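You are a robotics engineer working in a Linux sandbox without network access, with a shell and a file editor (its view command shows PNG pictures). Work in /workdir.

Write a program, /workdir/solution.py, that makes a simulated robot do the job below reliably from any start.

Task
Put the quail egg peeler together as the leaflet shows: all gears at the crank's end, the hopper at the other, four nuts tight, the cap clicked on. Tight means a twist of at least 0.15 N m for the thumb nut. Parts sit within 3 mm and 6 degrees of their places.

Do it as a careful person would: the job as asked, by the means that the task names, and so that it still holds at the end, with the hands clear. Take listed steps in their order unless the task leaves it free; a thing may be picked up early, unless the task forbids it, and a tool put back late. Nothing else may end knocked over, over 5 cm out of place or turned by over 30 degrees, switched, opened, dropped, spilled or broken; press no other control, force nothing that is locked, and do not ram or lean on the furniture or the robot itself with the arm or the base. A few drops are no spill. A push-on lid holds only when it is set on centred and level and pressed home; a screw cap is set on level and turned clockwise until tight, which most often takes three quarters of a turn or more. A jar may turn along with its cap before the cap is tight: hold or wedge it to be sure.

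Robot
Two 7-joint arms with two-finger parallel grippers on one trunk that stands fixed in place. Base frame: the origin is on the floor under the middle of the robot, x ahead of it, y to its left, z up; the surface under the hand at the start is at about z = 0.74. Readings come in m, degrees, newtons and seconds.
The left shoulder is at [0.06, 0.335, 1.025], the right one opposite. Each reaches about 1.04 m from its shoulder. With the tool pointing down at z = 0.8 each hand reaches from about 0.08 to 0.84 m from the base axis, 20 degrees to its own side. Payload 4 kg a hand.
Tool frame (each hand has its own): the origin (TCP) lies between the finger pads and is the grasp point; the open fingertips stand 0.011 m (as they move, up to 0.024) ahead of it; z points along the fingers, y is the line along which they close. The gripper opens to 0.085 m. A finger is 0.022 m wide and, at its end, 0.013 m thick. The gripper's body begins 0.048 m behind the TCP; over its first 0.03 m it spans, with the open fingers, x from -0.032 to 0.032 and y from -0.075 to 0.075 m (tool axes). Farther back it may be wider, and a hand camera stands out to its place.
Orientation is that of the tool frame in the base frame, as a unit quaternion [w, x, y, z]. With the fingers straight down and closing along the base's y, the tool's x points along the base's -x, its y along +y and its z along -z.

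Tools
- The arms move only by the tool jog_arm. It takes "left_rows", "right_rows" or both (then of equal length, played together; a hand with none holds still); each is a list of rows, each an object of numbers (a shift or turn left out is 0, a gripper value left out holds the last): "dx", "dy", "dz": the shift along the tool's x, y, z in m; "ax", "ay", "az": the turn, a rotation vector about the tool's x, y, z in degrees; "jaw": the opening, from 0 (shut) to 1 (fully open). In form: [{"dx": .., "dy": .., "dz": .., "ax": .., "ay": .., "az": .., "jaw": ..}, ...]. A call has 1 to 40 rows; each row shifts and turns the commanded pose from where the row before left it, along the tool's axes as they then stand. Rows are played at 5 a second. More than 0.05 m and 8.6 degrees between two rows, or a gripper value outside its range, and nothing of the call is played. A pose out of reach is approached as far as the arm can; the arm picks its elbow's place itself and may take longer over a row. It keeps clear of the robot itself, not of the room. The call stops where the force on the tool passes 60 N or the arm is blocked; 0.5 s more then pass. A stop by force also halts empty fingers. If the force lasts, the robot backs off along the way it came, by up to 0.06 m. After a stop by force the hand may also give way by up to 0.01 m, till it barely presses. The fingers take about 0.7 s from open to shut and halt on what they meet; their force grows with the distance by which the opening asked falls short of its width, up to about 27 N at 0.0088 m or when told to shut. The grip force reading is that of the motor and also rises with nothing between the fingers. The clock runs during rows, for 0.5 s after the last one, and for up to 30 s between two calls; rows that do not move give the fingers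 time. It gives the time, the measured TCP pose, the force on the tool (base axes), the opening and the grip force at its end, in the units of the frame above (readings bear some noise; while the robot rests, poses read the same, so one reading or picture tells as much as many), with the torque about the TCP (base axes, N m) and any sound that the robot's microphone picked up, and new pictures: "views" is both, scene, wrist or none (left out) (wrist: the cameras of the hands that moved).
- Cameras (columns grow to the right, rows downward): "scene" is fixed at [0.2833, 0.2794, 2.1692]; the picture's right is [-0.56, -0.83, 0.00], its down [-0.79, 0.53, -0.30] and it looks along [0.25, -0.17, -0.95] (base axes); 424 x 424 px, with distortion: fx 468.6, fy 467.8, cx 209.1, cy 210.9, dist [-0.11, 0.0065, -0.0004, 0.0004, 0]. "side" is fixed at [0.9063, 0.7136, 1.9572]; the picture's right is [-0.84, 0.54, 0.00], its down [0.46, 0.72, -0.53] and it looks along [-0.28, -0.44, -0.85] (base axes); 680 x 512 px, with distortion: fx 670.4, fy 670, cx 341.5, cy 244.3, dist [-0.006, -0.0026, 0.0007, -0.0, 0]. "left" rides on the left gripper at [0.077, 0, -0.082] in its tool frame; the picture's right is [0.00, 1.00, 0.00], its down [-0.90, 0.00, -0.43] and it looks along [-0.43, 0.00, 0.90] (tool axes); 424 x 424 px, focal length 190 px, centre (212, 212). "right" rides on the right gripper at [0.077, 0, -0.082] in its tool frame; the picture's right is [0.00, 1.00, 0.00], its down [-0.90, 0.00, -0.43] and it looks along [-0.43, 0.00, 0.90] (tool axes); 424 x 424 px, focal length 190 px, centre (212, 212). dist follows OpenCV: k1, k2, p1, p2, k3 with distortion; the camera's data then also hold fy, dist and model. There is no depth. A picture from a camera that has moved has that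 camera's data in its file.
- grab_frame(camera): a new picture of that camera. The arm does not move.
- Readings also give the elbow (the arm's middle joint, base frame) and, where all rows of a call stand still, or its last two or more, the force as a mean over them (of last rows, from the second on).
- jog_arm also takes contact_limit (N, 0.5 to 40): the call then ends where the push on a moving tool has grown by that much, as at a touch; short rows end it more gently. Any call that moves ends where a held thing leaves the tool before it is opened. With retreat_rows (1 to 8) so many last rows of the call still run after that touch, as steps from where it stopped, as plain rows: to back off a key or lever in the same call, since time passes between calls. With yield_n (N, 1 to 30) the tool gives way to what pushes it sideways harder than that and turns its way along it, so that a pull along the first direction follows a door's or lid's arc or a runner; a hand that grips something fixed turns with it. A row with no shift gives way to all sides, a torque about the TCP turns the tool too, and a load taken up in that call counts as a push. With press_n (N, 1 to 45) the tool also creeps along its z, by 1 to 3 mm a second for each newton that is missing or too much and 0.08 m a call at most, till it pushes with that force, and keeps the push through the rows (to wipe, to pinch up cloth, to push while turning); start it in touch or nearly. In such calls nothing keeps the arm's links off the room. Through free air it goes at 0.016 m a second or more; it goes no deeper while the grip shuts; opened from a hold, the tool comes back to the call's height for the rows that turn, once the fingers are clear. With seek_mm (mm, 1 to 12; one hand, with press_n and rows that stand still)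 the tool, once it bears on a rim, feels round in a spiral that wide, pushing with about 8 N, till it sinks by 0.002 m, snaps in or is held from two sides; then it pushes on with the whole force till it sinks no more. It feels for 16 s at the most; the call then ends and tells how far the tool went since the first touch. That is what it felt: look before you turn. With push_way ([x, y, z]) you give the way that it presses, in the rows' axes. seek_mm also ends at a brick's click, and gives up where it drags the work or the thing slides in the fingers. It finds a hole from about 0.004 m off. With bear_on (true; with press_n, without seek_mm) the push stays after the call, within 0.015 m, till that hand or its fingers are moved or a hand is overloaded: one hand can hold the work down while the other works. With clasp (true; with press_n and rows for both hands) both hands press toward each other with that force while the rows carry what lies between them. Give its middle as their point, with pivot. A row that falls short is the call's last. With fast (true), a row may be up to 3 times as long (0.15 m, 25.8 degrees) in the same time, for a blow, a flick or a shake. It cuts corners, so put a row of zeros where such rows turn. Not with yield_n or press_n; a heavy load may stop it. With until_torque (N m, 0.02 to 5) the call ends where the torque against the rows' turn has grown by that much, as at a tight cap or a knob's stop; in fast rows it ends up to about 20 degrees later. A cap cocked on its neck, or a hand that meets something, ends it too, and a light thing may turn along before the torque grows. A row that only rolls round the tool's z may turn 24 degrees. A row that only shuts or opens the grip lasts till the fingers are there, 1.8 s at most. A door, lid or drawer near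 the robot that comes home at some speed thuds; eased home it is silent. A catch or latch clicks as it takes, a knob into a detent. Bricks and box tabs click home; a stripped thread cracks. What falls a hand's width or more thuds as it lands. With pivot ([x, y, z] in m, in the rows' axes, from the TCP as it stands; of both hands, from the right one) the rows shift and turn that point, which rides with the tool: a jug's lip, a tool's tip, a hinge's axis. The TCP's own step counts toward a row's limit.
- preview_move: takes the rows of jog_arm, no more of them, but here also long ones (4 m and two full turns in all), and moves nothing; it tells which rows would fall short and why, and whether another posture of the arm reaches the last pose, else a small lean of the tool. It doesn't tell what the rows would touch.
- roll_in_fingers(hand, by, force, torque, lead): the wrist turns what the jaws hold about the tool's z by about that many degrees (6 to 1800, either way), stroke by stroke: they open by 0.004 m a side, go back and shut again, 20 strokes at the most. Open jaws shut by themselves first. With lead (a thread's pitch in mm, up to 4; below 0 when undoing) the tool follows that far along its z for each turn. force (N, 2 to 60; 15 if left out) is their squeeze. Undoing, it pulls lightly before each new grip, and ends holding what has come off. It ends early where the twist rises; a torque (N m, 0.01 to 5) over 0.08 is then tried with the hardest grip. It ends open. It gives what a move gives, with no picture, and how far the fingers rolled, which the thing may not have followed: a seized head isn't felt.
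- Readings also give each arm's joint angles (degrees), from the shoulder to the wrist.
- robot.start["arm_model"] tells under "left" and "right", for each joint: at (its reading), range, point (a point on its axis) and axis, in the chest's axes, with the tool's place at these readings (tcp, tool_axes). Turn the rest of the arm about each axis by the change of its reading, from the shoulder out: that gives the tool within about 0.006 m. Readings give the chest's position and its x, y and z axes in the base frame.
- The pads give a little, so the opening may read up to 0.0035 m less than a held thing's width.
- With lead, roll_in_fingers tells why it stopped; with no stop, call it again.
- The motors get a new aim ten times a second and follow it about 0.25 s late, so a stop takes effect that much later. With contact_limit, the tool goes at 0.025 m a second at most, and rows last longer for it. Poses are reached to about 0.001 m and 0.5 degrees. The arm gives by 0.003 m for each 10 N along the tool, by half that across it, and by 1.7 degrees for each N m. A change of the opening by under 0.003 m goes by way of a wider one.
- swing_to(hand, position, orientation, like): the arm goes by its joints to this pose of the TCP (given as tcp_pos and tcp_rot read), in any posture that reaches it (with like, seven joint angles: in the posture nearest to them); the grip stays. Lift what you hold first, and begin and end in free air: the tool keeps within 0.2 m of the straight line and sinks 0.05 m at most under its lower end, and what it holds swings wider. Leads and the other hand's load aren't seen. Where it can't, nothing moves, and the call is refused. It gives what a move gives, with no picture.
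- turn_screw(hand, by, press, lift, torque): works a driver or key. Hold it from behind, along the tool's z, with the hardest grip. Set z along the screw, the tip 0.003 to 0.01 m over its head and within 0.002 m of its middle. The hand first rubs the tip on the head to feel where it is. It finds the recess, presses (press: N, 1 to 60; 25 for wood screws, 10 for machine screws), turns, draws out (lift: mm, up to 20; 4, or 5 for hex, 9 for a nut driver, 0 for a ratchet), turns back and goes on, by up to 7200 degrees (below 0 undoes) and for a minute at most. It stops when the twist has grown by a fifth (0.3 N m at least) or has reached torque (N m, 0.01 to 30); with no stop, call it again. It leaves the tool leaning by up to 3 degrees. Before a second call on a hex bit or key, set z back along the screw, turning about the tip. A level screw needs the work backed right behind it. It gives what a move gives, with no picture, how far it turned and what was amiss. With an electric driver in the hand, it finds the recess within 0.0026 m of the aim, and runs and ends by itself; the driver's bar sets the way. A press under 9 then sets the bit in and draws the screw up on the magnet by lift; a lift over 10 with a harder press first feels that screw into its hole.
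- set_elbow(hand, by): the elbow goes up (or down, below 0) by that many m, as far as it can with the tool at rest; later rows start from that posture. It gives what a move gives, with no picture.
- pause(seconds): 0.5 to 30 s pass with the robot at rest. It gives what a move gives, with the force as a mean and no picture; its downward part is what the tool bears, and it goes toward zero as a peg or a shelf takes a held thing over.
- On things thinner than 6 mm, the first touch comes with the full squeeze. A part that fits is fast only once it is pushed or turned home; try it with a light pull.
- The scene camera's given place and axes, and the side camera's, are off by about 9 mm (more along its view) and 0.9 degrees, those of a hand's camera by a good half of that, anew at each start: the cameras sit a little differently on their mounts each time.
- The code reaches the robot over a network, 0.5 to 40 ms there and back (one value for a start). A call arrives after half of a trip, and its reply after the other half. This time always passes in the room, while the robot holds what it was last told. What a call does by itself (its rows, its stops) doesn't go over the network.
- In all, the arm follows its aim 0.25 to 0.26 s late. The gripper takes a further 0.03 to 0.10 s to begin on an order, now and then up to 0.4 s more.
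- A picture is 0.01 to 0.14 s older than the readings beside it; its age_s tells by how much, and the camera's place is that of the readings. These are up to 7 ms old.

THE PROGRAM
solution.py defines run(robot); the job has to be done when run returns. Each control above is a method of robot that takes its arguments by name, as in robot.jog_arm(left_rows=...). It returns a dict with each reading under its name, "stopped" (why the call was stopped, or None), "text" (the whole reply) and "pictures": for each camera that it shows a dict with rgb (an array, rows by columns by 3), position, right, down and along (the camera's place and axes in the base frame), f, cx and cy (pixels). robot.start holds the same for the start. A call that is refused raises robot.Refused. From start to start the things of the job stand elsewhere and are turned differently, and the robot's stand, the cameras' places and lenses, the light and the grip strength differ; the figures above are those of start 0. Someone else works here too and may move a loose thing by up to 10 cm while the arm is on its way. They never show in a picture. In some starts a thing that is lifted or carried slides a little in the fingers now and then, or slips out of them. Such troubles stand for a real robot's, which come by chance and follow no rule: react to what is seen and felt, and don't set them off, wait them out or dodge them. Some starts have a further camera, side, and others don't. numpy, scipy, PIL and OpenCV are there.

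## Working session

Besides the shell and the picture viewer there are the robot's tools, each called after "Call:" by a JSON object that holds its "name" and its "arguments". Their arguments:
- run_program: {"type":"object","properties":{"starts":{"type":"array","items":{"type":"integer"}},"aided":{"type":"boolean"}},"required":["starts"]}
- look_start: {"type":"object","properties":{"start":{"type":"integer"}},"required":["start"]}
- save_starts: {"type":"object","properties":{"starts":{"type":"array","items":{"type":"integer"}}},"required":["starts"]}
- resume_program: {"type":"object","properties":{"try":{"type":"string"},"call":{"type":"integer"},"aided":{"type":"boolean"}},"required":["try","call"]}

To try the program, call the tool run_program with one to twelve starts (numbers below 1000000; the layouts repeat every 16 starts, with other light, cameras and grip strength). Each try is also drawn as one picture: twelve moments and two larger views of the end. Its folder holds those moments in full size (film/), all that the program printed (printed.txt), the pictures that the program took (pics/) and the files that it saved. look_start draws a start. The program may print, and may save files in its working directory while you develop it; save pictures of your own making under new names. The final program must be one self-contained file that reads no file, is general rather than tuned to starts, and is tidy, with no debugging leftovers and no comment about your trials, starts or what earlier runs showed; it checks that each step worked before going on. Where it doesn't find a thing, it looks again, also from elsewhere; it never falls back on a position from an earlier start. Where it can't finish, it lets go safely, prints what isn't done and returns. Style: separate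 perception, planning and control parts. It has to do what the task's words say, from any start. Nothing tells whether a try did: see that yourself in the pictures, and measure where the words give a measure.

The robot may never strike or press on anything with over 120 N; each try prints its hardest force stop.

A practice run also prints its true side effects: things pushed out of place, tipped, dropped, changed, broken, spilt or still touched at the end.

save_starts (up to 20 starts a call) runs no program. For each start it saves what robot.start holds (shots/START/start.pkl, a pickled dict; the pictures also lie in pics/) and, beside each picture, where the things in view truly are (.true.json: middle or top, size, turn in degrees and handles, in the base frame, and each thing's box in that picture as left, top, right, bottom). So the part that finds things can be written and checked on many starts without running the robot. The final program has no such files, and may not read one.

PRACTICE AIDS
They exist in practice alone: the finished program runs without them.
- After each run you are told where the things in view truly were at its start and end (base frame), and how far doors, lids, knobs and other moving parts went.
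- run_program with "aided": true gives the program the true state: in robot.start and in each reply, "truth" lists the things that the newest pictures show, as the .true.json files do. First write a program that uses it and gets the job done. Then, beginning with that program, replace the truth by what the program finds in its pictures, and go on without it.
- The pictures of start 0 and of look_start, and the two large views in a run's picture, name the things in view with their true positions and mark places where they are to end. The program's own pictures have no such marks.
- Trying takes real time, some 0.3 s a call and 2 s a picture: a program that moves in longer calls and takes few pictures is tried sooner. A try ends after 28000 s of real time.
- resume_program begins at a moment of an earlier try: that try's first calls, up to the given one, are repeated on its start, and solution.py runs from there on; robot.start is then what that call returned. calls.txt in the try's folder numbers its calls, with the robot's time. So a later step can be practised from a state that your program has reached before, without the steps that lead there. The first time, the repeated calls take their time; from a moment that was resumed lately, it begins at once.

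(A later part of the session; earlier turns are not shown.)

```bash
cd /workdir; cat src/b_shapes.py; cat dev/lg.sh dev/f.sh dev/st.py dev/lib.py dev/t42.py dev/vs.py
```

```text
GREEN, YELLOW, WHITE, ORANGE, STEEL, BRASS, GOLD, CLEAR, BLUE, BLACK, RED, WOOD = range(12)
SIGNS = (-1, 1)
STUD_X, STUD_Y, STUD_TOP = 85.0, 68.0, 98.0
POST_X, POST_TOP, POST_FOOT = 124.0, 132.0, 60.0
FLOOR, RIM, RING_X = 10.0, 48.0, -40.0
TABLE, BOARD = 0.74, 0.008
RACK_MIDDLE = (0.046, 0, 0.026)  # of the shafts, on their board
RACK = {'roller': 0.0038, 'worm': 0.0038, 'bar': 0.008}  # how high over its board the rack holds them


def housing_shape():
    s = Shape()
    s.box((-110, 110), (-56, 56), (7, FLOOR), GREEN)
    for sx in SIGNS:
        s.box((-110, 110), (52 * sx, 55.8 * sx), (FLOOR, RIM), GREEN)
        s.box((106 * sx, 110 * sx), (-52, 52), (FLOOR, RIM), GREEN)
        s.box((-70, 70), (57.3 * sx, 61 * sx), (40, 54.5), GREEN)
        for sy in SIGNS:
            for rib in (76.5, 93.5):
                s.box(((rib - 2) * sx, (rib + 2) * sx), (46.2 * sy, 52 * sy), (FLOOR, RIM), GREEN)
            s.box((74 * sx, 96 * sx), (56 * sy, 78 * sy), (3.6, RIM), GREEN, bevel=3)
            s.round(12.9, (0, 3.6), BLACK, (STUD_X * sx, STUD_Y * sy, 0), rims=(True, False))
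            s.round(2.85, (RIM, STUD_TOP), STEEL, (STUD_X * sx, STUD_Y * sy, 0), rims=(False, True), bevel=1.8)
    s.box((110, 140), (-18, 18), (4, POST_FOOT), GREEN, bevel=3.5)
    s.round(3.9, (POST_FOOT, POST_TOP), STEEL, (POST_X, 0, 0), rims=(False, True), bevel=2.2)
    return s.finish()


def basket_shape():
    s = Shape()
    s.box((-73, 73), (-50.5, 50.5), (0, 3), YELLOW)
    for way in SIGNS:
        s.box((-73, 73), (47.7 * way, 50.5 * way), (3, 22), YELLOW)
        s.box((70.2 * way, 73 * way), (-47.7, 47.7), (3, 22), YELLOW)
    s.box((-25, 25), (-4.6, 4.6), (3, 34), YELLOW, bevel=1)
    return s.finish()


def plate_shape():
    s = Shape()
    s.box((-51.5, 51.5), (-6, 6), (0, 45.5), WHITE)
    s.box((-23.6, 23.6), (-6, 6), (45.5, 53.5), WHITE)
    for a, b, foot in ((-51.5, -30.4, 45.5), (-23.6, -3.4, 53.5), (3.4, 23.6, 53.5), (30.4, 51.5, 45.5)):
        left, right = (2 if abs(end) > 50 else 3 for end in (a, b))
        s.prism([(a, foot), (b, foot), (b, 66 - right), (b - right, 66), (a + left, 66), (a, 66 - left)],
                -6, 6, WHITE, axes=(X, Z, Y))
    return s.finish()


def shaft_shape(colour, radius):
    s = Shape()
    s.round(radius, (-76, 76), colour, axis=X, bevel=1)
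    s.round(3, (-96, -76), STEEL, axis=X, rims=(True, False))
    s.round(3, (76, 94), STEEL, axis=X, rims=(False, False))
    s.round(14.2, (94, 102), BLACK, axis=X)
    return s.finish()


def bar_shape():
    s = Shape()
    s.prism([(-74, -9), (74, -9), (78, -5), (78, 5), (74, 9), (-74, 9), (-78, 5), (-78, -5)], 0, 8, STEEL)
    for way in SIGNS:
        s.hole((STUD_Y * way, 0, 8), Z, 3.7, STEEL)
        s.hole((STUD_Y * way, 0, 0), -Z, 3.7, STEEL)
    return s.finish()


def nut_shape():
    s = Shape()
    s.round(7.7, (0, 4), BRASS, bore=3.7, rims=(True, False), bevel=0.8)
    s.round(11.6, (4, 14), BRASS, bore=3.7)
    return s.finish()


NUT_FLIP = at(z=18) @ Pose(rot=turn(X, 180))  # leaves the wheel where it is


def hood_shape():
    s = Shape()
    for way in SIGNS:
        s.box((-73.5, 73.5), (52.7 * way, 56 * way), (0, 49.2), CLEAR)
    s.box((-73.5, 73.5), (-56, 56), (49.2, 52.2), CLEAR)
    s.hole((RING_X, 0, 49.2), -Z, 18.1, CLEAR)
    s.round(23, (52.2, 68), WHITE, (RING_X, 0, 0), bore=18.1)
    return s.finish()


def hopper_shape():
    s = Shape()
    s.round(17.1, (0, 15.5), BLUE, rims=(True, False))
    s.round((22, 29), (15.5, 36), BLUE, rims=(True, False))
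    s.round(29, (36, 46.8), BLUE, bore=26, rims=(False, True))
    return s.finish()


def gear_shape():
    s = Shape()
    s.round(9.7, (0, 22), BLACK, bore=4.6, rims=(True, False))
    s.round(25.8, (22, 27), BLACK)
    s.round(9.8, (27, 48), BLACK, bore=4.6, rims=(False, True))
    return s.finish()


def crank_shape():
    s = Shape()
    s.round(10.8, (0, 14), RED, bore=4.4)
    s.box((8, 60), (-6.7, 6.7), (0, 6), RED)
    s.round(8.8, (6, 35.5), RED, (52, 0, 0), rims=(False, True))
    s.round((8.8, 5), (35.5, 38), RED, (52, 0, 0), rims=(False, False))
    return s.finish()


def cap_shape():
    s = Shape()
    s.round(9, (0, 14.2), WHITE)
    s.hole((0, 0, 0), -Z, 4.4, WHITE)
    s.round((9, 5.1), (14.2, 17.2), WHITE, rims=(False, True))
    return s.finish()


def board_shape():
    s = Shape()
    s.box((-164, 164), (-124, 124), (0, BOARD / MM), WOOD)
    return s.finish()


def rails_shape():
    """What holds the bars, the shafts and the plates on their board."""
    s = Shape()
    for way in SIGNS:
        s.box((-110, -30), (44.5 * way, 51.5 * way), (8, 15.5), WOOD)
        s.box((-18, 110), (81 * way, 89 * way), (8, 29), WOOD)
        s.box((132, 154), (20 * way, 104 * way), (8, 17), WOOD)
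    return s.finish()


CAMERA = Pose((0.077, 0, -0.082), turn(Y, -25.5) @ turn(Z, 90))


def finger_tip(width):
    """How far the fingertips stand ahead of the TCP at an opening."""
    return math.sqrt(0.0575 ** 2 - (width / 2 - 0.0057) ** 2) - 0.033


@functools.lru_cache(maxsize=None)
def gripper_shape(opening, margin=0, camera=False):
    """The gripper in its tool frame at an opening in mm, grown by a margin in mm."""
    s, half, tip, m = Shape(), opening / 2, finger_tip(opening * MM) / MM, margin

    def link(a, b, radius, reach):
        ring = [(np.array(end) + (radius + m) * np.array([math.cos(t), math.sin(t)]))
                for end in (a, b) for t in np.arange(8) * math.pi / 4]
        s.prism(cv2.convexHull(np.float32(ring))[:, 0].astype(float), -reach - m, reach + m, BLACK, axes=(Y, Z, X))

    for way in SIGNS:
        s.box((-11 - m, 11 + m), (half * way, (half + 7 + m) * way), (tip - 38, tip + m), BLACK)
        s.box((-8 - m, 8 + m), (half * way, (half + 13 + m) * way), (tip - 45, tip - 1 + m), BLACK)
        inner, outer = ((half + 7.5) * way, tip - 44.5), ((half + 25.5) * way, tip - 51)
        link(inner, outer, 6.5, 13.5)
        link(inner, (13.2 * way, -77.5), 6, 19.5)
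        link(outer, ((55 + half / 6) * way, -63.5 - half * 0.56), 6.5, 13.5)
    s.box((-32 - m, 32 + m), (-42 - m, 42 + m), (-140, -63 + m), BLACK)
    if camera:
        s.box((32, 100), (-45, 45), (-135, -65), BLACK)
        s.box((-48, 48), (-48, 48), (-300, -140), BLACK)
    return s.finish()


SHAPES = {'housing': housing_shape(), 'basket': basket_shape(), 'plate': plate_shape(),
          'roller': shaft_shape(ORANGE, 10), 'worm': shaft_shape(WHITE, 10.5), 'bar': bar_shape(),
          'nut': nut_shape(), 'hood': hood_shape(), 'hopper': hopper_shape(), 'gear': gear_shape(),
          'crank': crank_shape(), 'cap': cap_shape(), 'board': board_shape(), 'rails': rails_shape()}

# The axis about which a round part may be turned freely, and the parts that look the same half turned.
ROUND = {'roller': X, 'worm': X, 'nut': Z, 'hopper': Z, 'gear': Z, 'cap': Z}
TWO_WAY = ('basket', 'plate', 'bar', 'board')
# The parts that topple, with their own directions that may then point down; each is a step from those before it.
RESTS = {kind: [turn(Y, -tilt) @ -Z for tilt in tilts] for kind, tilts in (
    ('nut', (0, 90, 47, 180)), ('cap', (0, 90, 141.5, 180)), ('hopper', (0, 72.3, 180)), ('gear', (0, 54.7)))}
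RESTS.update(crank=[-Z, Y, -Y], plate=[-Z, X, Y], hood=[-Z, Y, -Y, X, -X, turn(Y, 10) @ Z])
# The same for all the ways in which parts may lie; the long ones may have an end up on something.
LIES = {**RESTS, **dict.fromkeys(('roller', 'worm', 'bar'), [turn(Y, slant) @ -Z for slant in (0, 13, -13)])}
# How far short of a rest such a part may be let go, and still fall into it.
BASINS = {'nut': 20, 'cap': 20, 'hopper': 14, 'gear': 6, 'crank': 14, 'plate': 0, 'hood': 10}

#!/bin/bash
# lg.sh run from_task [to_task]: the log without plain moves
awk -v a="$2" -v b="${3:-99}" '/^TASK/{on=($2>=a && $2<=b)} on' /workdir/runs/$1/log.txt | grep -v -E '^   \[[0-9]+\] t=.*\] $' | sed -E 's/ j=\[[^]]*\]//; s/: the force on the tool changed.*/ touch/; s/ lag [0-9.]+//; s/ [0-9.]+s$//; s/-0\.0([],])/0\1/g; s/([[ ])0\.0([],])/\10\2/g; s/, /,/g' | cut -c1-${W:-190}
#!/bin/bash
# f.sh run from_line to_line
sed -n "$2,$3p" /workdir/runs/$1/log.txt | grep -v -E '^   \[[0-9]+\] t=.*\] $' | grep -v -E "${X:-^  search|^     0\.|^     -0|picture|^  boss}" | sed -E 's/ j=\[[^]]*\]//; s/: the force on the tool changed.*/ touch/; s/ lag [0-9.]+//; s/ [0-9.]+s$//; s/-0\.0([],])/0\1/g; s/([[ ])0\.0([],])/\10\2/g; s/, /,/g' | cut -c1-${W:-170}
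exec(open('/workdir/dev/lib.py').read())
class Loader(pickle.Unpickler):
    def persistent_load(s, i): return None if i[0] == 'robot' else globals()[i[1]] if i[0] == 'class' else SHAPES[i[1]]
def state(run, task): return Loader(open(f'/workdir/runs/{run}/state_{task:02d}.pkl', 'rb')).load()
def plan_text(p): return p and f"{p.hand} cost {p.cost:.1f} grip {np.round(p.grip.held.pos*1000).tolist()} w {p.grip.width*1000:.0f}"
import glob, pickle, sys, os, time
from PIL import Image, ImageDraw
for f in sorted(glob.glob('/workdir/src/[a-z]_*.py')):
    exec(compile(open(f).read(), f, 'exec'), globals())
def quat(q): return Rotation.from_quat([q[1], q[2], q[3], q[0]]).as_matrix()
CAM_IN_TOOL = Pose([0.077, 0, -0.082], Rotation.from_matrix(np.array([[0, 1, 0], [-0.9025, 0, -0.4306], [-0.4306, 0, 0.9025]]).T).as_matrix())
def oldview(name, mounts):
    run, n = name.split('/'); p = pickle.load(open(glob.glob(f'/workdir/runs/{run}_*/{n}.pkl')[0], 'rb'))
    k = int(n.split('_')[1]); hand = 'left' if (k < 32 if run == '004' else k < 14) else 'right'
    r = p['reply']
    if hand + '_tcp_pos' in r:
        tools = {hand: Pose(r[hand + '_tcp_pos'], quat(r[hand + '_tcp_rot']))}; w = {hand: max(r[hand + '_width'], 0)}
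    else:
        u, _, vt = np.linalg.svd(np.c_[p['right'], p['down'], p['along']])
        tools = {hand: Pose(p['position'], u @ vt) @ CAM_IN_TOOL.inv()}; w = {hand: .085}
    v = View(p, hand, tools, w, mounts); v.name = name; v.rgb = p['rgb']; return v
def draw(view, bodies, others=(), s=4, crop=True, pad=15, edges=True):
    rgb = getattr(view, 'rgb', None)
    if rgb is None: rgb = view.image.clip(0, 255).astype(np.uint8)
    pts = []
    for b in bodies:
        t = Trace(view, b, list(bodies) + list(others))
        if not len(t): continue
        t.search(2); m, w, _ = t.errors(1.0)
        pts += [(p, n, mm, ww, r) for p, n, mm, ww, r in zip(t.pixels, t.normals, m, w, t.rim)]
    x0 = y0 = 0; x1 = y1 = 424
    if crop is True and pts:
        P = np.array([p[0] for p in pts]); x0, y0 = np.maximum(P.min(0) - pad, 0).astype(int); x1, y1 = np.minimum(P.max(0) + pad, 424).astype(int)
    elif isinstance(crop, tuple): x0, y0, x1, y1 = crop
    if s > 20: s = s / max(x1 - x0, y1 - y0)
    im = Image.fromarray(rgb[y0:y1, x0:x1]).resize((int((x1 - x0) * s), int((y1 - y0) * s)), Image.BICUBIC); d = ImageDraw.Draw(im)
    for p, n, m, w, r in pts if edges else []:
        q = (p - [x0, y0] + .5) * s; t = np.array([n[1], -n[0]]) * max(2, s * .6)
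        d.line([tuple(q - t), tuple(q + t)], fill=((255, 0, 255) if r else (0, 90, 255)) if w > .15 else (255, 0, 0))
    d.text((3, 3), getattr(view, 'name', ''), fill=(255, 255, 0))
    return im
def sheet(ims, cols, out='/workdir/v/a.png'):
    rows = [ims[i:i + cols] for i in range(0, len(ims), cols)]
    W = Image.new('RGB', (max(sum(i.width + 3 for i in r) for r in rows), sum(max(i.height for i in r) + 3 for r in rows))); y = 0
    for r in rows:
        x = 0
        for m in r: W.paste(m, (x, y)); x += m.width + 3
        y += max(i.height for i in r) + 3
    W.save(out)
def show(p): return f"{np.round(p.pos*1000,2).tolist()} yaw {heading(p.rot[:,0]):.2f} tilt {np.round(rotvec(align(Z,p.rot[:,2]))[:2],2).tolist()}"
def faces(views, body, others=()):
    """per solid and face: how far the pictures say that it lies farther out (mm)"""
    keys = {}; rows = []
    sh = body.shape
    for v in views:
        t = Trace(v, body, others)
        if not len(t): continue
        t.search(2.5); m, w, local = t.errors(1.0)
        rate = np.c_[t.normals, -(t.normals * local[:, :2]).sum(1) / local[:, 2]] * v.focal / local[:, 2:]
        g = rate @ v.camera.rot.T @ body.place(v.tools).rot * MM
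        for i in range(len(t)):
            k = t.solid[i]; C = sh.corners[k]; lo, hi = C.min(0), C.max(0); mid = (lo + hi) / 2; p = t.points[i]; e = []
            if len(C) == 24:
                a = sh.hulls[k][-2, :3]; ai = int(np.abs(a).argmax()); d = p - mid; d[ai] = 0
                e.append(((k, 'r', round(np.linalg.norm(d) / MM / 2) * 2 if np.linalg.norm(d) < .75 * (hi - lo)[ai - 1] / 2 else 'out'), g[i] @ unit(d)))
                if abs(t.tangents[i] @ a) < .5: s = p[ai] > mid[ai]; e.append(((k, 'xyz'[ai], round((hi if s else lo)[ai] / MM, 1)), g[i, ai]))
            else:
                for ai in range(3):
                    if abs(t.tangents[i, ai]) < .1: s = p[ai] > mid[ai]; e.append(((k, 'xyz'[ai], round((hi if s else lo)[ai] / MM, 1)), g[i, ai]))
            rows.append((e, m[i], w[i]))
            for kk, _ in e: keys.setdefault(kk, len(keys))
    A = np.zeros((len(rows), len(keys)))
    for i, (e, m, w) in enumerate(rows):
        for kk, c in e: A[i, keys[kk]] = c
    b = np.array([r[1] for r in rows]); w = np.array([r[2] for r in rows])
    N = A.T @ (A * w[:, None]) + np.eye(len(keys)) * .1; x = np.linalg.solve(N, A.T @ (w * b)); sd = np.sqrt(np.diag(np.linalg.inv(N)))
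    out = {}
    for kk, j in keys.items():
        if sd[j] < .5: out.setdefault(kk[0], []).append(f"{kk[1]}{kk[2]}:{x[j]:+.2f}")
    for k in sorted(out): print('  ', k, ' '.join(sorted(out[k])))
def names(run, pat): return [f"{run}/{os.path.basename(f)[:-4]}" for f in sorted(glob.glob(f'/workdir/runs/{run}_*/{pat}.pkl'))]
import json
KIND = {'peeler housing': 'housing', 'shell basket': 'basket', 'bearing plate': 'plate', 'clamp bar': 'bar', 'rubber roller': 'roller', 'feed worm': 'worm', 'peeler hood': 'hood', 'egg hopper': 'hopper', 'crown gear': 'gear', 'crank': 'crank', 'thumb nut': 'nut'}
def truth(k):
    seen = []
    for f in sorted(glob.glob(f'/workdir/shots/{k % 16}/pics/*.true.json')):
        t = json.load(open(f)); t = t if isinstance(t, list) else t['things']
        for e in t:
            if e['name'] in KIND and not any(e['name'] == o['name'] and np.allclose(e['centre'], o['centre'], atol=2e-3) for o in seen): seen.append(e)
    out = []
    for e in seen:
        kind = KIND[e['name']]; R = turn(Z, [v for kk, v in e.items() if 'turn' in kk or 'yaw' in kk][0])
        out.append(Body(kind, Pose(np.array(e['centre']) - R @ SHAPES[kind].middle, R)))
    return out
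def loadview(f, mounts):
    p = pickle.load(open(f, 'rb'))
    v = View(p, p['hand'], {h: Pose(*t) for h, t in p['tools'].items()}, p['widths'], mounts); v.rgb = p['rgb']; v.name = '/'.join(f.split('/')[-2:])[:-4]; return v
def loadviews(run, pat, mounts): return [loadview(f, mounts) for f in sorted(glob.glob(f'/workdir/runs/{run}/{pat}.pkl'))]
def load(name):
    """a harness view with the bodies as then believed"""
    f = f'/workdir/runs/{name}.pkl'; p = pickle.load(open(f, 'rb')); v = loadview(f, {h: Pose(*m) for h, m in p['mounts'].items()})
    B = [Body(k, Pose(pos, rot), par) for k, pos, rot, par in p['bodies']]
    for b in B:
        if b.parent == 'housing': b.parent = B[0]
    v.truth = p['truth']; return v, B
def nearest(B, kind, v, point=None):
    point = v.tools[v.hand].pos if point is None else np.array(point)
    return min((b for b in B if b.kind == kind), key=lambda b: np.linalg.norm(b.place(v.tools).pos - point))
exec(open('/workdir/dev/st.py').read())
def settle(sc, part, goal):
    part.pose=goal; rank,d=nearest_rest(part)
    part.pose=part.pose.turned(align(part.pose.rot@d,-Z),part.pose(part.shape.middle)); part.pose=part.pose.shifted(Z*(TABLE+BOARD*(sc.off_boards(part.pose(part.shape.middle))<0)-lowest(part.shape,part.pose)))
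def solve(J, k, label=''):
    pl,sc,step=J.planner,J.scene,STEPS[k]; txt=label; t0=time.time()
    for _ in range(6):
        gs=[J.goals(s) for s in STEPS[k:] if s.kind==step.kind]; tools,hands=J.rig.tools(),J.mover.costs()
        part,plan=pl.assignment(step.kind,gs,step.hover,tools,hands)
        txt+=f' | {np.round(part.pose(part.shape.middle)*1000).tolist()} rest {nearest_rest(part)[0]}'
        if plan and tilt_of(part)<40: txt+=' DIRECT '+plan_text(plan); break
        d=pl.detour(part,gs[0],step.hover,tools,hands)
        if not d: txt+=' FAIL'; break
        txt+=f' {plan_text(d)} tilts {angle((part.pose@d.grip.held).rot[:,2],-Z):.0f} {angle((d.goal@d.grip.held).rot[:,2],-Z):.0f}'; settle(sc,part,d.goal)
    print(txt,f'{time.time()-t0:.0f}s',flush=True)
if __name__=='__main__':
  if sys.argv[1]=='a':
    solve(state('025_start99',4),2); solve(state('025_start104',4),2); solve(state('025_start107',6),4)
  else:
    for run,c,yaw in (('025_start100',(0.779,0.126),-85),('025_start100',(0.7,0.3),20),('025_start100',(0.62,0.36),100)):
      for down in RESTS['hood'][:0:-1]:
        J=state(run,22); part=J.scene.loose('hood')[0]; p=Pose(rot=turn(Z,yaw))@resting('hood',down,TABLE); part.pose=p.shifted((np.array([*c,0])-p(part.shape.middle))*[1,1,0]); settle(J.scene,part,part.pose)
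        J.scene.parts=[b for b in J.scene.parts if b is part or b.parent or clearance(part.shape,part.pose,[b])>0]
        solve(J,12)
exec(open('/workdir/dev/lib.py').read())
cols=int(sys.argv[1]); s=float(sys.argv[2]); ims=[]
for n in sys.argv[3:]:
    v,B=load(n); ims.append(draw(v,[],s=s,crop=False))
sheet(ims,cols)
```

```bash
cd /workdir; export OMP_NUM_THREADS=1; W=200 dev/lg.sh 030_start1236 3 4 | grep -v -E '^  search|^     0\.|^     -0' | head -70; ls runs/030_start1236/ | head -80 | tr '\n' ' '
```

```text
TASK 3 fitting the plate (1,) after call 85 t=268 wall 05:15:29
  assignment [769.5,-180.3,748.0] yaw 90.2 tilt [0,0] right cost 11.1 grip [-27.0,0,67.0] tilt 0 skew 3
   [88] picture v033
  refit plate 0.83 n=104 [769.5,-180.0,748.0] yaw 90.3 tilt [0,0] moved [0,0.4,0] [0,0,0.2] 
  refine plate 0.83 [769.5,-179.9,748.0] yaw 90.3 tilt [0,0] 
  feel: False off [0,-0.7,0] 
   [94] picture v034
  refit plate 0.83 n=85 in hand moved [0.2,-0.4,-0.6] [-0.2,0,-0.2] 
  watch_housing True [  0.85 540.  ] [585.9,45.6,740.5] yaw -77.2 tilt [0,0] 
   [96] picture v035
  refit plate 0.83 n=90 in hand moved [0.3,-0.5,-0.5] [-0.2,0,-0.1] 
  watch_housing True [8.50e-01 9.66e+02] [586.1,45.6,740.5] yaw -77.2 tilt [0,0] 
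   [100] t=300.9 30 r [632.0,-32.4,816.8] w=12.0 F=[-0.5,0.5,0.8] Tz=-0.04 stopped in row 30 (right hand) touch
  feel: True off [0.3,-0.9,2.7] [85.6,0.4,9.6] yaw -90.0 tilt [0.2,0.2]
   [103] picture v036
  watch_housing True [  0.85 520.6 ] [586.2,45.6,740.5] yaw -77.2 tilt [0,0] 
  refit plate 0.69 n=114 [84.7,0.2,10.1] yaw -89.9 tilt [0.1,-0.1] moved [-0.9,-0.2,0.1] [0.1,-0.1,0.1] 
TASK 4 fitting the plate (2,) after call 103 t=304 wall 05:16:06
  assignment [769.5,-304.4,748.0] yaw 89.7 tilt [0,0] right cost 3.8 grip [0,0,67.0] tilt 0 skew 3
   [105] picture v037
  refit plate 0.78 n=90 [769.8,-304.2,748.0] yaw 90.3 tilt [0,0] moved [0.3,0.1,0] [0,0,0.6] 
  refine plate 0.78 [769.8,-304.2,748.0] yaw 90.2 tilt [0,0] 
  feel: False off [0.2,-0.2,-0.4] 
   [110] t=318.5 23 r [761.6,-285.9,967.2] w=0.0 F=[0.1,2.4,1.0] Tz=-0.06 stopped in row 7 (right hand): the held thing left the tool; the commanded pose is now the measured one
PRINT While fitting the plate: the plate has left the fingers.
   [113] picture v038
   [115] picture v039
   [117] picture v040
  refit plate 0.90 n=418 [776.7,-305.9,755.9] yaw 89.9 tilt [-0.1,-63.3] moved [1.8,0,2.5] [-0.4,9.5,0] 
  refit plate 0.90 n=418 [776.7,-305.9,755.9] yaw 89.9 tilt [-0.1,-63.2] moved [0,0,0.1] [0,0.1,0] 
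  refine plate 0.90 [776.7,-305.9,755.9] yaw 89.9 tilt [-0.1,-63.2] 
  make_out plate near [762.0,-288.0] [776.7,-305.9,755.9] yaw 89.9 tilt [-0.1,-63.2] 
  assignment [776.7,-305.9,755.9] yaw 89.9 tilt [-0.1,-63.2] None
  righting [776.7,-305.9,755.9] yaw -90.1 tilt [-0.1,-63.2] None -> 
  relay None -> None
PRINT While fitting the plate: there is no way to take the plate to its place.
   [120] picture v041
   [122] picture v042
   [125] picture v043
   [127] picture v044
  watch_housing True [8.4000e-01 2.5016e+03] [585.6,45.0,740.9] yaw -77.2 tilt [0,0] 
   [129] picture v045
   [131] picture v046
   [134] picture v047
   [136] picture v048
  refit roller 0.76 n=887 [622.0,-242.2,765.9] yaw -90.1 tilt [0,0] moved [0.2,-0.2,-0.1] [0,0,-0.1] 
  refit roller 0.70 n=850 [668.2,-242.3,765.9] yaw -90.0 tilt [0,0] moved [0.4,-0.3,-0.1] [0,0,0] 
  refit hood 0.89 n=658 [738.9,373.3,748.2] yaw -91.7 tilt [0,0] moved [-0.2,0,0.2] [0,0,0] 
  refit worm 0.71 n=826 [714.1,-242.3,766.2] yaw -89.4 tilt [0,0] moved [0.2,-0.3,0.2] [0,0,0.3] 
  refit bar 0.81 n=553 [532.0,-242.4,756.1] yaw 90.0 tilt [0,0] moved [0.1,-0.2,0.1] [0,0,-0.1] 
  refit bar 0.82 n=521 [576.4,-242.4,756.1] yaw 90.0 tilt [0,0] moved [0.1,-0.3,0.1] [0,0,0] 
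  refit hopper 0.66 n=448 [750.3,242.0,748.2] yaw 5.9 tilt [0,0] moved [0,0.2,0.2] [0,0,0] 
  refit gear 0.87 n=402 [650.2,244.9,748.0] yaw -0.5 tilt [0,0] moved [0,0.3,0] [0,0,0] 
  refit crank 0.89 n=475 [475.2,362.2,748.3] yaw -64.0 tilt [0,0] moved [0.1,0.3,0.3] [0,0,0.1] 
  refit nut 0.88 n=309 [461.7,-206.3,748.3] yaw 1.2 tilt [0,0] moved [0.4,-0.3,0.3] [0,0,0] 
  refit nut 0.80 n=318 [443.0,-290.4,740.1] yaw -0.9 tilt [0,0] moved [0.3,0,0.1] [0,0,0] 
  refit nut 0.91 n=275 [454.7,-48.6,740.4] yaw 179.9 tilt [0,0] moved [0.3,0.5,0.4] [0,0,0] 
  refit nut 0.77 n=250 [484.6,-354.1,748.2] yaw 39.9 tilt [0,0] moved [0,0,0.2] [0,0,0] 
  refit cap 0.80 n=125 [515.2,-6.5,740.0] yaw -0.2 tilt [0,0] moved [0.3,-0.3,0] [0,0,0] 
   [139] picture v049
   [141] picture v050
   [143] picture v051
  refit plate 0.62 n=360 [717.7,-305.9,785.4] yaw -90.1 tilt [0.2,116.7] moved [-0.1,0,0.7] [-0.1,0.9,0] 
  refit plate 0.62 n=360 [717.7,-305.9,785.4] yaw -90.1 tilt [0.2,116.7] moved [0,0,0.1] [0,0,0] 
  refine plate 0.62 [717.7,-305.9,785.4] yaw -90.1 tilt [0.2,116.7] 
  make_out plate near [744.0,-306.0] NONE
   [145] picture v052
   [147] picture v053
   [149] picture v054
  make_out plate near [580.0,-207.0] NONE
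calls.txt film film.png log.txt pics printed.txt solution.py state_00.pkl state_01.pkl state_02.pkl state_03.pkl state_04.pkl v001.pkl v002.pkl v003.pkl v004.pkl v005.pkl v006.pkl v007.pkl v008.pkl v009.pkl v010.pkl v011.pkl v012.pkl v013.pkl v014.pkl v015.pkl v016.pkl v017.pkl v018.pkl v019.pkl v020.pkl v021.pkl v022.pkl v023.pkl v024.pkl v025.pkl v026.pkl v027.pkl v028.pkl v029.pkl v030.pkl v031.pkl v032.pkl v033.pkl v034.pkl v035.pkl v036.pkl v037.pkl v038.pkl v039.pkl v040.pkl v041.pkl v042.pkl v043.pkl v044.pkl v045.pkl v046.pkl v047.pkl v048.pkl v049.pkl v050.pkl v051.pkl v052.pkl v053.pkl v054.pkl v055.pkl v056.pkl v057.pkl v058.pkl v059.pkl v060.pkl v061.pkl v062.pkl v063.pkl v064.pkl v065.pkl v066.pkl v067.pkl v068.pkl 
```

```bash
cd /workdir; export OMP_NUM_THREADS=1; python dev/vs.py 3 1.4 030_start1236/v038 030_start1236/v039 030_start1236/v040; W=200 dev/lg.sh 030_start1228 22 27 | grep -v -E '^  search|^     0\.|^     -0' | head -120
```

```text
TASK 22 fitting the hood (12,) after call 361 t=1063 wall 05:27:58
  assignment [669.4,438.6,748.0] yaw -87.2 tilt [0,0] left cost 1.2 grip [-40.0,0,76.0] tilt 0 skew 0
   [363] picture v096
  refit hood 0.87 n=167 [669.7,438.7,747.8] yaw -87.3 tilt [0,0] moved [0.2,0.1,-0.2] [0,0,0] 
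  refine hood 0.87 [669.7,438.8,748.0] yaw -87.3 tilt [0,0] 
  feel: False off [-0.6,-0.3,0.1] 
   [369] picture v097
  refit hood 0.83 n=145 in hand moved [-1.1,0.9,0] [-0.1,-0.3,0] 
  watch_housing True [  0.9 186.4] [494.8,108.9,739.6] yaw -5.0 tilt [0,0] 
   [371] picture v098
  refit hood 0.80 n=144 in hand moved [-1.3,0.6,0.1] [-0.1,-0.3,-0.1] 
  watch_housing True [  0.91 391.4 ] [494.7,108.9,739.5] yaw -5.0 tilt [0.1,0] 
   [375] t=1092.8 29 l [454.9,113.6,865.1] w=45.9 F=[0.2,0.3,-1.9] Tz=0.01 stopped in row 28 (left hand) touch
  feel: True off [0.3,0.8,3.8] [0.2,0.4,48.8] yaw -0.3 tilt [-0.2,0.1]
   [378] picture v099
  watch_housing True [  0.94 242.8 ] [494.8,109.0,739.6] yaw -5.0 tilt [0,0] 
  refit hood 0.71 n=167 [0.8,-0.1,48.1] yaw -0.2 tilt [-0.2,-0.1] moved [0.6,-0.4,0.1] [-0.2,-0.1,-0.2] 
TASK 23 fitting the hopper (13,) after call 378 t=1096 wall 05:28:27
  assignment [686.9,284.4,748.0] yaw 4.3 tilt [0,0] left cost 0.0 grip [0,0,53.0] tilt 0 skew 0
   [380] picture v100
  refit hopper 0.75 n=59 [686.6,284.2,748.0] yaw 4.3 tilt [0,0] moved [-0.4,-0.2,0] [0,0,0] 
  refine hopper 0.75 [686.6,284.2,748.0] yaw 4.3 tilt [0,0] 
  feel: False off [0.3,0,0.3] 
   [386] picture v101
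  refit hopper 0.71 n=71 in hand moved [-0.1,0.5,-0.4] [0,-0.1,0] 
  watch_housing True [  0.92 242.8 ] [494.8,108.7,739.7] yaw -5.0 tilt [0,0] 
   [388] picture v102
  refit hopper 0.78 n=71 in hand moved [-0.1,0.4,0.1] [0,-0.1,0] 
  watch_housing True [  0.92 483.8 ] [494.8,108.7,739.8] yaw -5.0 tilt [0,0] 
  refit hood 0.85 n=246 [0.7,-0.1,48.1] yaw -0.2 tilt [-0.2,-0.1] moved [-0.1,0,0] [0,0,0] 
   [392] t=1119.2 16 l [456.0,111.8,893.7] w=55.8 F=[-0.4,-0.2,1.7] Tz=-0.01 stopped in row 15 (left hand) touch
  feel: True off [0.8,-0.4,2.5] [-38.6,0.3,100.0] yaw -15.3 tilt [0.2,0]
   [395] picture v103
  watch_housing True [  0.93 247.6 ] [494.4,108.9,739.8] yaw -5.0 tilt [0.1,0] 
  refit hopper 0.72 n=54 [-36.7,0,100.6] yaw -15.2 tilt [-0.2,0.1] moved [1.9,-0.3,0.1] [0,0.1,0] 
TASK 24 fitting the gear (14,) after call 395 t=1122 wall 05:28:58
  assignment [580.4,314.2,748.0] yaw 3.5 tilt [0,0] left cost 0.1 grip [0,0,55.0] tilt 0 skew 0
   [397] picture v104
  refit gear 0.87 n=81 [580.3,314.4,747.9] yaw 3.5 tilt [0,0] moved [-0.2,0.2,-0.1] [0,0,0] 
  refine gear 0.87 [580.2,314.4,748.0] yaw 3.5 tilt [0,0] 
  feel: False off [-1.1,-0.4,-0.3] 
   [403] picture v105
  refit gear 0.80 n=48 in hand moved [1.0,0.4,0.9] [0,-0.3,0] 
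  watch_housing True [  0.93 239.2 ] [494.7,108.7,739.7] yaw -4.9 tilt [0,0] 
   [405] picture v106
  refit gear 0.85 n=51 in hand moved [-0.1,0.6,1.1] [0.3,-3.5,0.1] 
  watch_housing True [  0.92 480.8 ] [494.7,108.7,739.7] yaw -5.0 tilt [0,0] 
   [409] t=1140.6 40 l [617.5,96.2,929.2] w=19.1 F=[0.5,0.2,-0.3] Tz=-0.01 stopped in row 4 (left hand) touch
  feel: True off [0.2,0.1,76.3] [124.3,0.5,133.3] yaw -15.2 tilt [0.3,-0.1]
   [410] t=1150.6 2 l [617.3,96.8,857.2] w=19.1 F=[-0.2,0.2,0.6] Tz=0.02 the left tool went since the first touch: [-0.0002,0.0003,-0.0721] | stopped in row 2 (left hand): it sank and bears again,or i
   [413] picture v107
  watch_housing True [  0.87 230.2 ] [494.6,108.5,739.6] yaw -4.9 tilt [0,0] 
  refit gear 0.75 n=74 [123.5,-0.8,59.8] yaw -15.0 tilt [0,0] moved [-0.1,1.0,-0.2] [0,0,0] 
TASK 25 fitting the crank (15,) after call 413 t=1154 wall 05:29:40
  assignment [430.4,454.0,748.0] yaw -87.4 tilt [0,0] left cost 3.6 grip [0,0,27.0] tilt 0 skew 0
   [415] picture v108
  refit crank 0.87 n=88 [430.7,454.1,747.9] yaw -87.4 tilt [0,0] moved [0.3,0.1,-0.1] [0,0,0] 
  refine crank 0.87 [430.8,454.1,748.0] yaw -87.5 tilt [0,0] 
  feel: False off [0.2,0.7,-0.8] 
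   [421] picture v109
  refit crank 0.78 n=67 in hand moved [0,0.8,0] [0,-0.1,0.4] 
  watch_housing True [  0.92 147.6 ] [494.4,108.4,739.6] yaw -5.0 tilt [0,0] 
   [423] picture v110
  refit crank 0.75 n=67 in hand moved [0.1,0.9,0.1] [0,-0.1,0.4] 
  watch_housing True [  0.92 294.4 ] [494.4,108.4,739.6] yaw -5.0 tilt [0,0] 
   [427] t=1183.9 22 l [617.0,98.4,874.2] w=20.8 F=[-0.4,-0.2,0.5] Tz=0.05 stopped in row 22 (left hand) touch
  feel: True off [-0.1,0.1,3.0] [124.0,0.1,108.0] yaw 0.2 tilt [-0.1,-0.2]
   [430] picture v111
  watch_housing True [  0.9 180.4] [494.4,108.4,739.5] yaw -4.9 tilt [0,0] 
  refit crank 0.89 n=91 [124.2,0.2,110.1] yaw -0.0 tilt [0.4,3.9] moved [1.4,0,0.4] [0.4,3.9,0] 
TASK 26 fitting the cap (16,) after call 430 t=1187 wall 05:30:12
  assignment [510.4,292.8,748.0] yaw -3.9 tilt [0,0] left cost 1.6 grip [0,0,27.0] tilt 0 skew 0
   [432] picture v112
  refit cap 0.80 n=37 [510.1,292.9,748.0] yaw -3.9 tilt [0,0] moved [-0.3,0.1,0] [0,0,0] 
  refine cap 0.80 [510.1,292.9,748.0] yaw -3.9 tilt [0,0] 
  feel: False off [0.5,-0.7,0.3] 
   [438] picture v113
  refit cap 0.71 n=21 in hand moved [-0.1,0.2,0.1] [0,-0.1,0] 
  watch_housing True [  0.89 194.8 ] [494.3,108.3,739.4] yaw -5.2 tilt [0,0] 
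   [440] picture v114
  refit cap 0.70 n=21 in hand moved [-0.1,0.2,0] [0,0,0] 
  watch_housing True [  0.9 381.6] [494.4,108.4,739.4] yaw -5.2 tilt [0,0] 
   [444] t=1208.7 13 l [618.5,97.5,891.3] w=17.4 F=[-0.6,1.7,0.1] Tz=0.0 stopped in row 11 (left hand) touch
  feel: True off [0.2,0.4,5.1] [124.1,0.3,124.1] yaw -14.7 tilt [-0.3,0.2]
   [447] t=1213.3 5 l [618.4,98.0,890.1] w=17.4 F=[-3.8,3.7,11.5] Tz=0.0 heard: snap
   [451] picture v115
  watch_housing True [  0.89 160.4 ] [494.2,108.5,739.4] yaw -5.1 tilt [0,0] 
  refit cap 0.60 n=31 [123.9,0.4,122.0] yaw -15.0 tilt [0,0] moved [0,-0.5,0] [0,0,0] 
TASK 27 checking the peeler () after call 451 t=1218 wall 05:30:51
   [453] picture v116
   [455] picture v117
   [457] picture v118
  watch_housing True [  0.91 470.8 ] [494.5,108.7,739.3] yaw -5.0 tilt [0,0] 
  refit bar 0.82 n=87 [85.8,0.7,76.3] yaw 89.9 tilt [0.2,0] moved [0.3,-0.1,0.2] [0.1,0,-0.2] 
  refit bar 0.83 n=104 [-85.4,1.0,75.9] yaw -89.9 tilt [-0.1,0] moved [0.4,0,0] [0,0,-0.1] 
  refit nut 0.91 n=121 [85.1,67.9,84.9] yaw -0.0 tilt [0,0] moved [0,0,0.3] [0,0,0] 
  refit nut 0.89 n=122 [84.9,-68.0,84.2] yaw 0.0 tilt [0,-0.1] moved [-0.1,0,0.2] [0,-0.1,0] 
  refit nut 0.93 n=122 [-84.9,67.9,84.5] yaw 0.0 tilt [0,0] moved [0.1,-0.2,0.2] [0,0,0] 
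  refit nut 0.90 n=114 [-85.0,-67.9,84.6] yaw -0.0 tilt [0,0] moved [0,0.1,0.1] [0,0,0] 
  refit hood 0.83 n=290 [2.6,-0.4,48.0] yaw -0.0 tilt [-0.2,0.3] moved [2.1,-0.3,0] [0,0.3,0.2] 
  refit hopper 0.87 n=164 [-36.4,-0.2,100.6] yaw -15.2 tilt [0,0.2] moved [0.4,-0.2,0] [0.2,0.1,0] 
  refit gear 0.85 n=166 [124.3,0.1,59.8] yaw -15.0 tilt [-0.1,-0.1] moved [0.8,0.8,0] [0,-0.1,0] 
  refit crank 0.81 n=153 [122.8,0.3,109.8] yaw 0.0 tilt [0.2,3.6] moved [-1.5,0.1,-0.2] [-0.2,-0.3,0] 
  refit cap 0.81 n=41 [124.3,-0.1,122.4] yaw -15.0 tilt [0,0] moved [0.4,-0.4,0.4] [0,0,0] 
PRINT Not seen in place: hopper
END t=1236 wall 05:31:05
```

View /workdir/v/a.png

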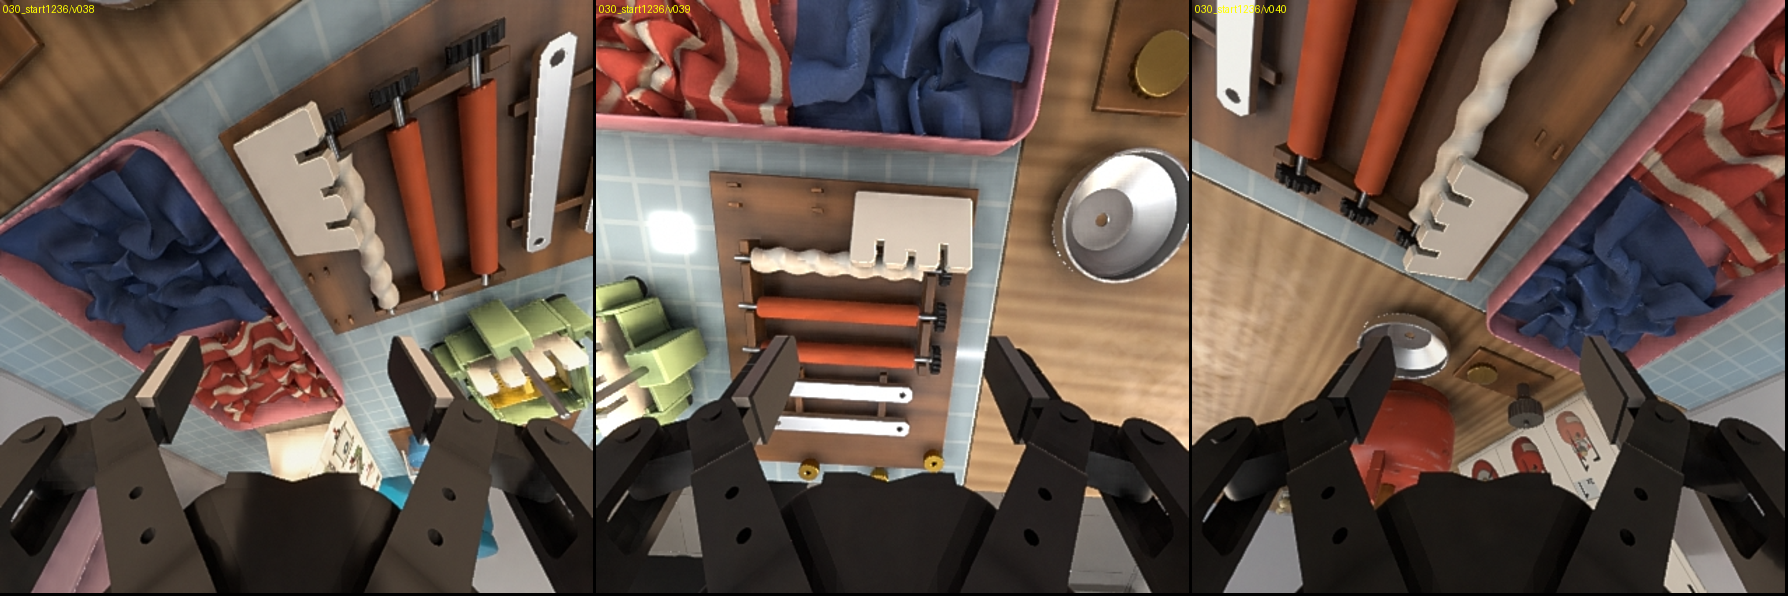

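```bash
cd /workdir; for d in runs/02[5-8]_start* runs/030_start*; do [ -f $d/log.txt ] || continue; a=$(awk '/^TASK 22/{on=1} /^TASK 23/{on=0} on' $d/log.txt | grep -E 'refit hood' | tail -1 | sed -E 's/.*n=[0-9]+ (\[[^]]*\]).*/\1/'); b=$(awk '/^TASK 23/{on=1} /^TASK 24/{on=0} on' $d/log.txt | grep -E 'feel:' | tail -1 | sed -E 's/.*off \[[^]]*\] (\[[^]]*\]) yaw ([-0-9.]*).*/\1 \2/'); c=$(awk '/^TASK 23/{on=1} /^TASK 24/{on=0} on' $d/log.txt | grep -E 'refit hopper' | tail -1 | sed -E 's/.*n=[0-9]+ (\[[^]]*\]).*/\1/');  e=$(awk '/^TASK 27/{on=1} on' $d/log.txt | grep -E 'refit (hood|hopper)' | sed -E 's/.*n=[0-9]+ (\[[^]]*\]).*/\1/' | tr '\n' ' '); [ -n "$e" ] && echo "$(basename $d) hood $a | held $b | seen $c | end $e" | sed 's/, /,/g'; done
```

```text
025_start103 hood [0.2,0.5,48.3] | held [-40.5,0.6,100.4] 59.4 | seen [-40.6,0.7,101.0] | end [-0.5,-0.1,48.4] [-40.3,0.6,101.3] 
025_start104 hood [-0.3,-0.5,47.9] | held [-40.7,0.8,100.2] 179.9 | seen [-40.7,1.2,100.4] | end [0.3,0.3,47.8] [-41.0,1.4,100.1] 
025_start107 hood [0.9,-0.6,48.9] | held [-37.7,0.2,100.1] -165.2 | seen [-38.2,-0.7,100.6] | end [1.2,-0.3,48.1] [-38.4,-0.3,100.4] 
025_start96 hood [0.2,-0.2,48.2] | held   feel: False off [-0.1,0.6,-0.3]  | seen [499.8,22.1,797.5] | end [0.2,-0.1,48.1] 
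025_start98 hood [0.0,-0.0,48.2] | held [-40.6,-1.1,99.8] -59.5 | seen [-40.3,-0.9,99.8] | end [-0.3,0.4,47.6] [-40.4,-1.2,99.6] 
025_start99 hood [-0.9,0.4,48.3] | held [-39.8,1.1,100.8] 89.5 | seen [-39.7,1.0,100.5] | end [-1.3,0.4,48.4] [-39.6,1.2,100.4] 
026_start99 hood [1.3,-0.6,47.5] | held [-38.9,0.4,100.3] 74.8 | seen [-38.8,0.3,99.6] | end [1.5,-0.8,47.9] [-38.3,0.2,99.9] 
028_start1201 hood [-0.0,0.6,47.8] | held [-39.9,-0.2,99.2] -120.0 | seen [-39.6,0.5,99.9] | end [0.1,0.1,47.5] [-39.8,0.2,99.7] 
028_start1202 hood [-0.9,0.0,47.8] | held [-42.0,-0.1,100.5] -59.8 | seen [-41.8,-0.4,100.3] | end [-1.4,-0.1,47.5] [-41.9,-0.1,100.3] 
028_start1203 hood [-0.9,-0.4,48.1] | held [-40.7,0.1,100.3] 74.9 | seen [-40.2,0.1,100.5] | end [-1.3,-1.0,48.3] [-40.3,-0.1,101.0] 
028_start1204 hood [0.9,1.2,47.9] | held [-39.5,1.0,98.5] 60.8 | seen [-39.8,1.6,100.1] | end [-0.1,0.9,47.7] [-40.0,2.4,100.0] 
028_start1205 hood [-1.0,-0.2,48.1] | held [-40.9,0.3,100.1] 59.9 | seen [-41.2,0.9,100.3] | end [-1.4,0.1,47.9] [-41.4,1.1,100.3] 
028_start1206 hood [0.3,0.4,48.2] | held [-39.9,1.5,100.3] 150.2 | seen [-40.0,1.6,100.6] | end [-0.4,0.7,48.0] [-40.2,1.7,100.6] 
028_start1207 hood [-0.4,0.4,47.8] | held [-40.6,0.5,101.1] 74.7 | seen [-40.0,0.6,100.6] | end [-0.5,0.1,47.9] [-40.4,-0.4,100.1] 
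028_start1208 hood [1.3,-0.6,47.8] | held [-38.5,-1.3,100.1] -179.9 | seen [-38.4,-1.2,100.1] | end [1.5,-0.8,47.8] [-38.2,-1.3,100.3] 
028_start1209 hood [0.5,0.9,47.9] | held [-40.0,1.5,99.8] 150.0 | seen [-40.4,1.6,100.2] | end [-0.0,0.9,47.9] [-40.9,1.4,99.7] 
028_start1210 hood [0.6,0.9,48.1] | held [-39.3,1.9,115.7] 75.2 | seen [-39.7,0.0,100.5] | end [0.5,0.3,47.8] [-39.9,0.1,100.6] 
030_start1227 hood [-0.1,-0.3,47.9] | held [-41.3,-0.2,100.7] 179.5 | seen [-41.4,-0.0,100.2] | end [-0.6,-0.5,47.6] [-41.8,-0.2,100.1] 
030_start1228 hood [0.8,-0.1,48.1] | held [-38.6,0.3,100.0] -15.3 | seen [-36.7,-0.0,100.6] | end [2.6,-0.4,48.0] [-36.4,-0.2,100.6] 
030_start1230 hood [0.7,0.8,48.3] | held [-38.9,1.0,113.3] 135.2 | seen [-39.1,1.1,100.6] | end [1.3,0.7,48.0] [-39.3,0.7,100.2] 
030_start1231 hood [-0.7,0.1,47.8] | held [-40.2,-0.9,100.2] -29.7 | seen [-40.7,-0.9,100.3] | end [-0.4,0.3,47.8] [-40.3,-1.1,100.2] 
030_start1233 hood [0.1,1.3,48.1] | held [-40.1,2.1,100.2] -119.9 | seen [-40.2,2.5,100.3] | end [-0.2,1.4,47.6] [-40.2,2.5,100.2] 
030_start1234 hood [0.2,-0.4,47.8] | held [-39.2,-0.8,100.1] -60.0 | seen [-39.8,-0.5,100.2] | end [0.1,0.1,47.6] [-39.6,-0.6,100.2] 
030_start1235 hood [0.9,0.2,47.7] | held [-39.7,0.8,114.0] 75.3 | seen [-39.8,-0.9,100.1] | end [-0.0,-0.2,47.8] [-39.7,-0.6,100.5] 
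```

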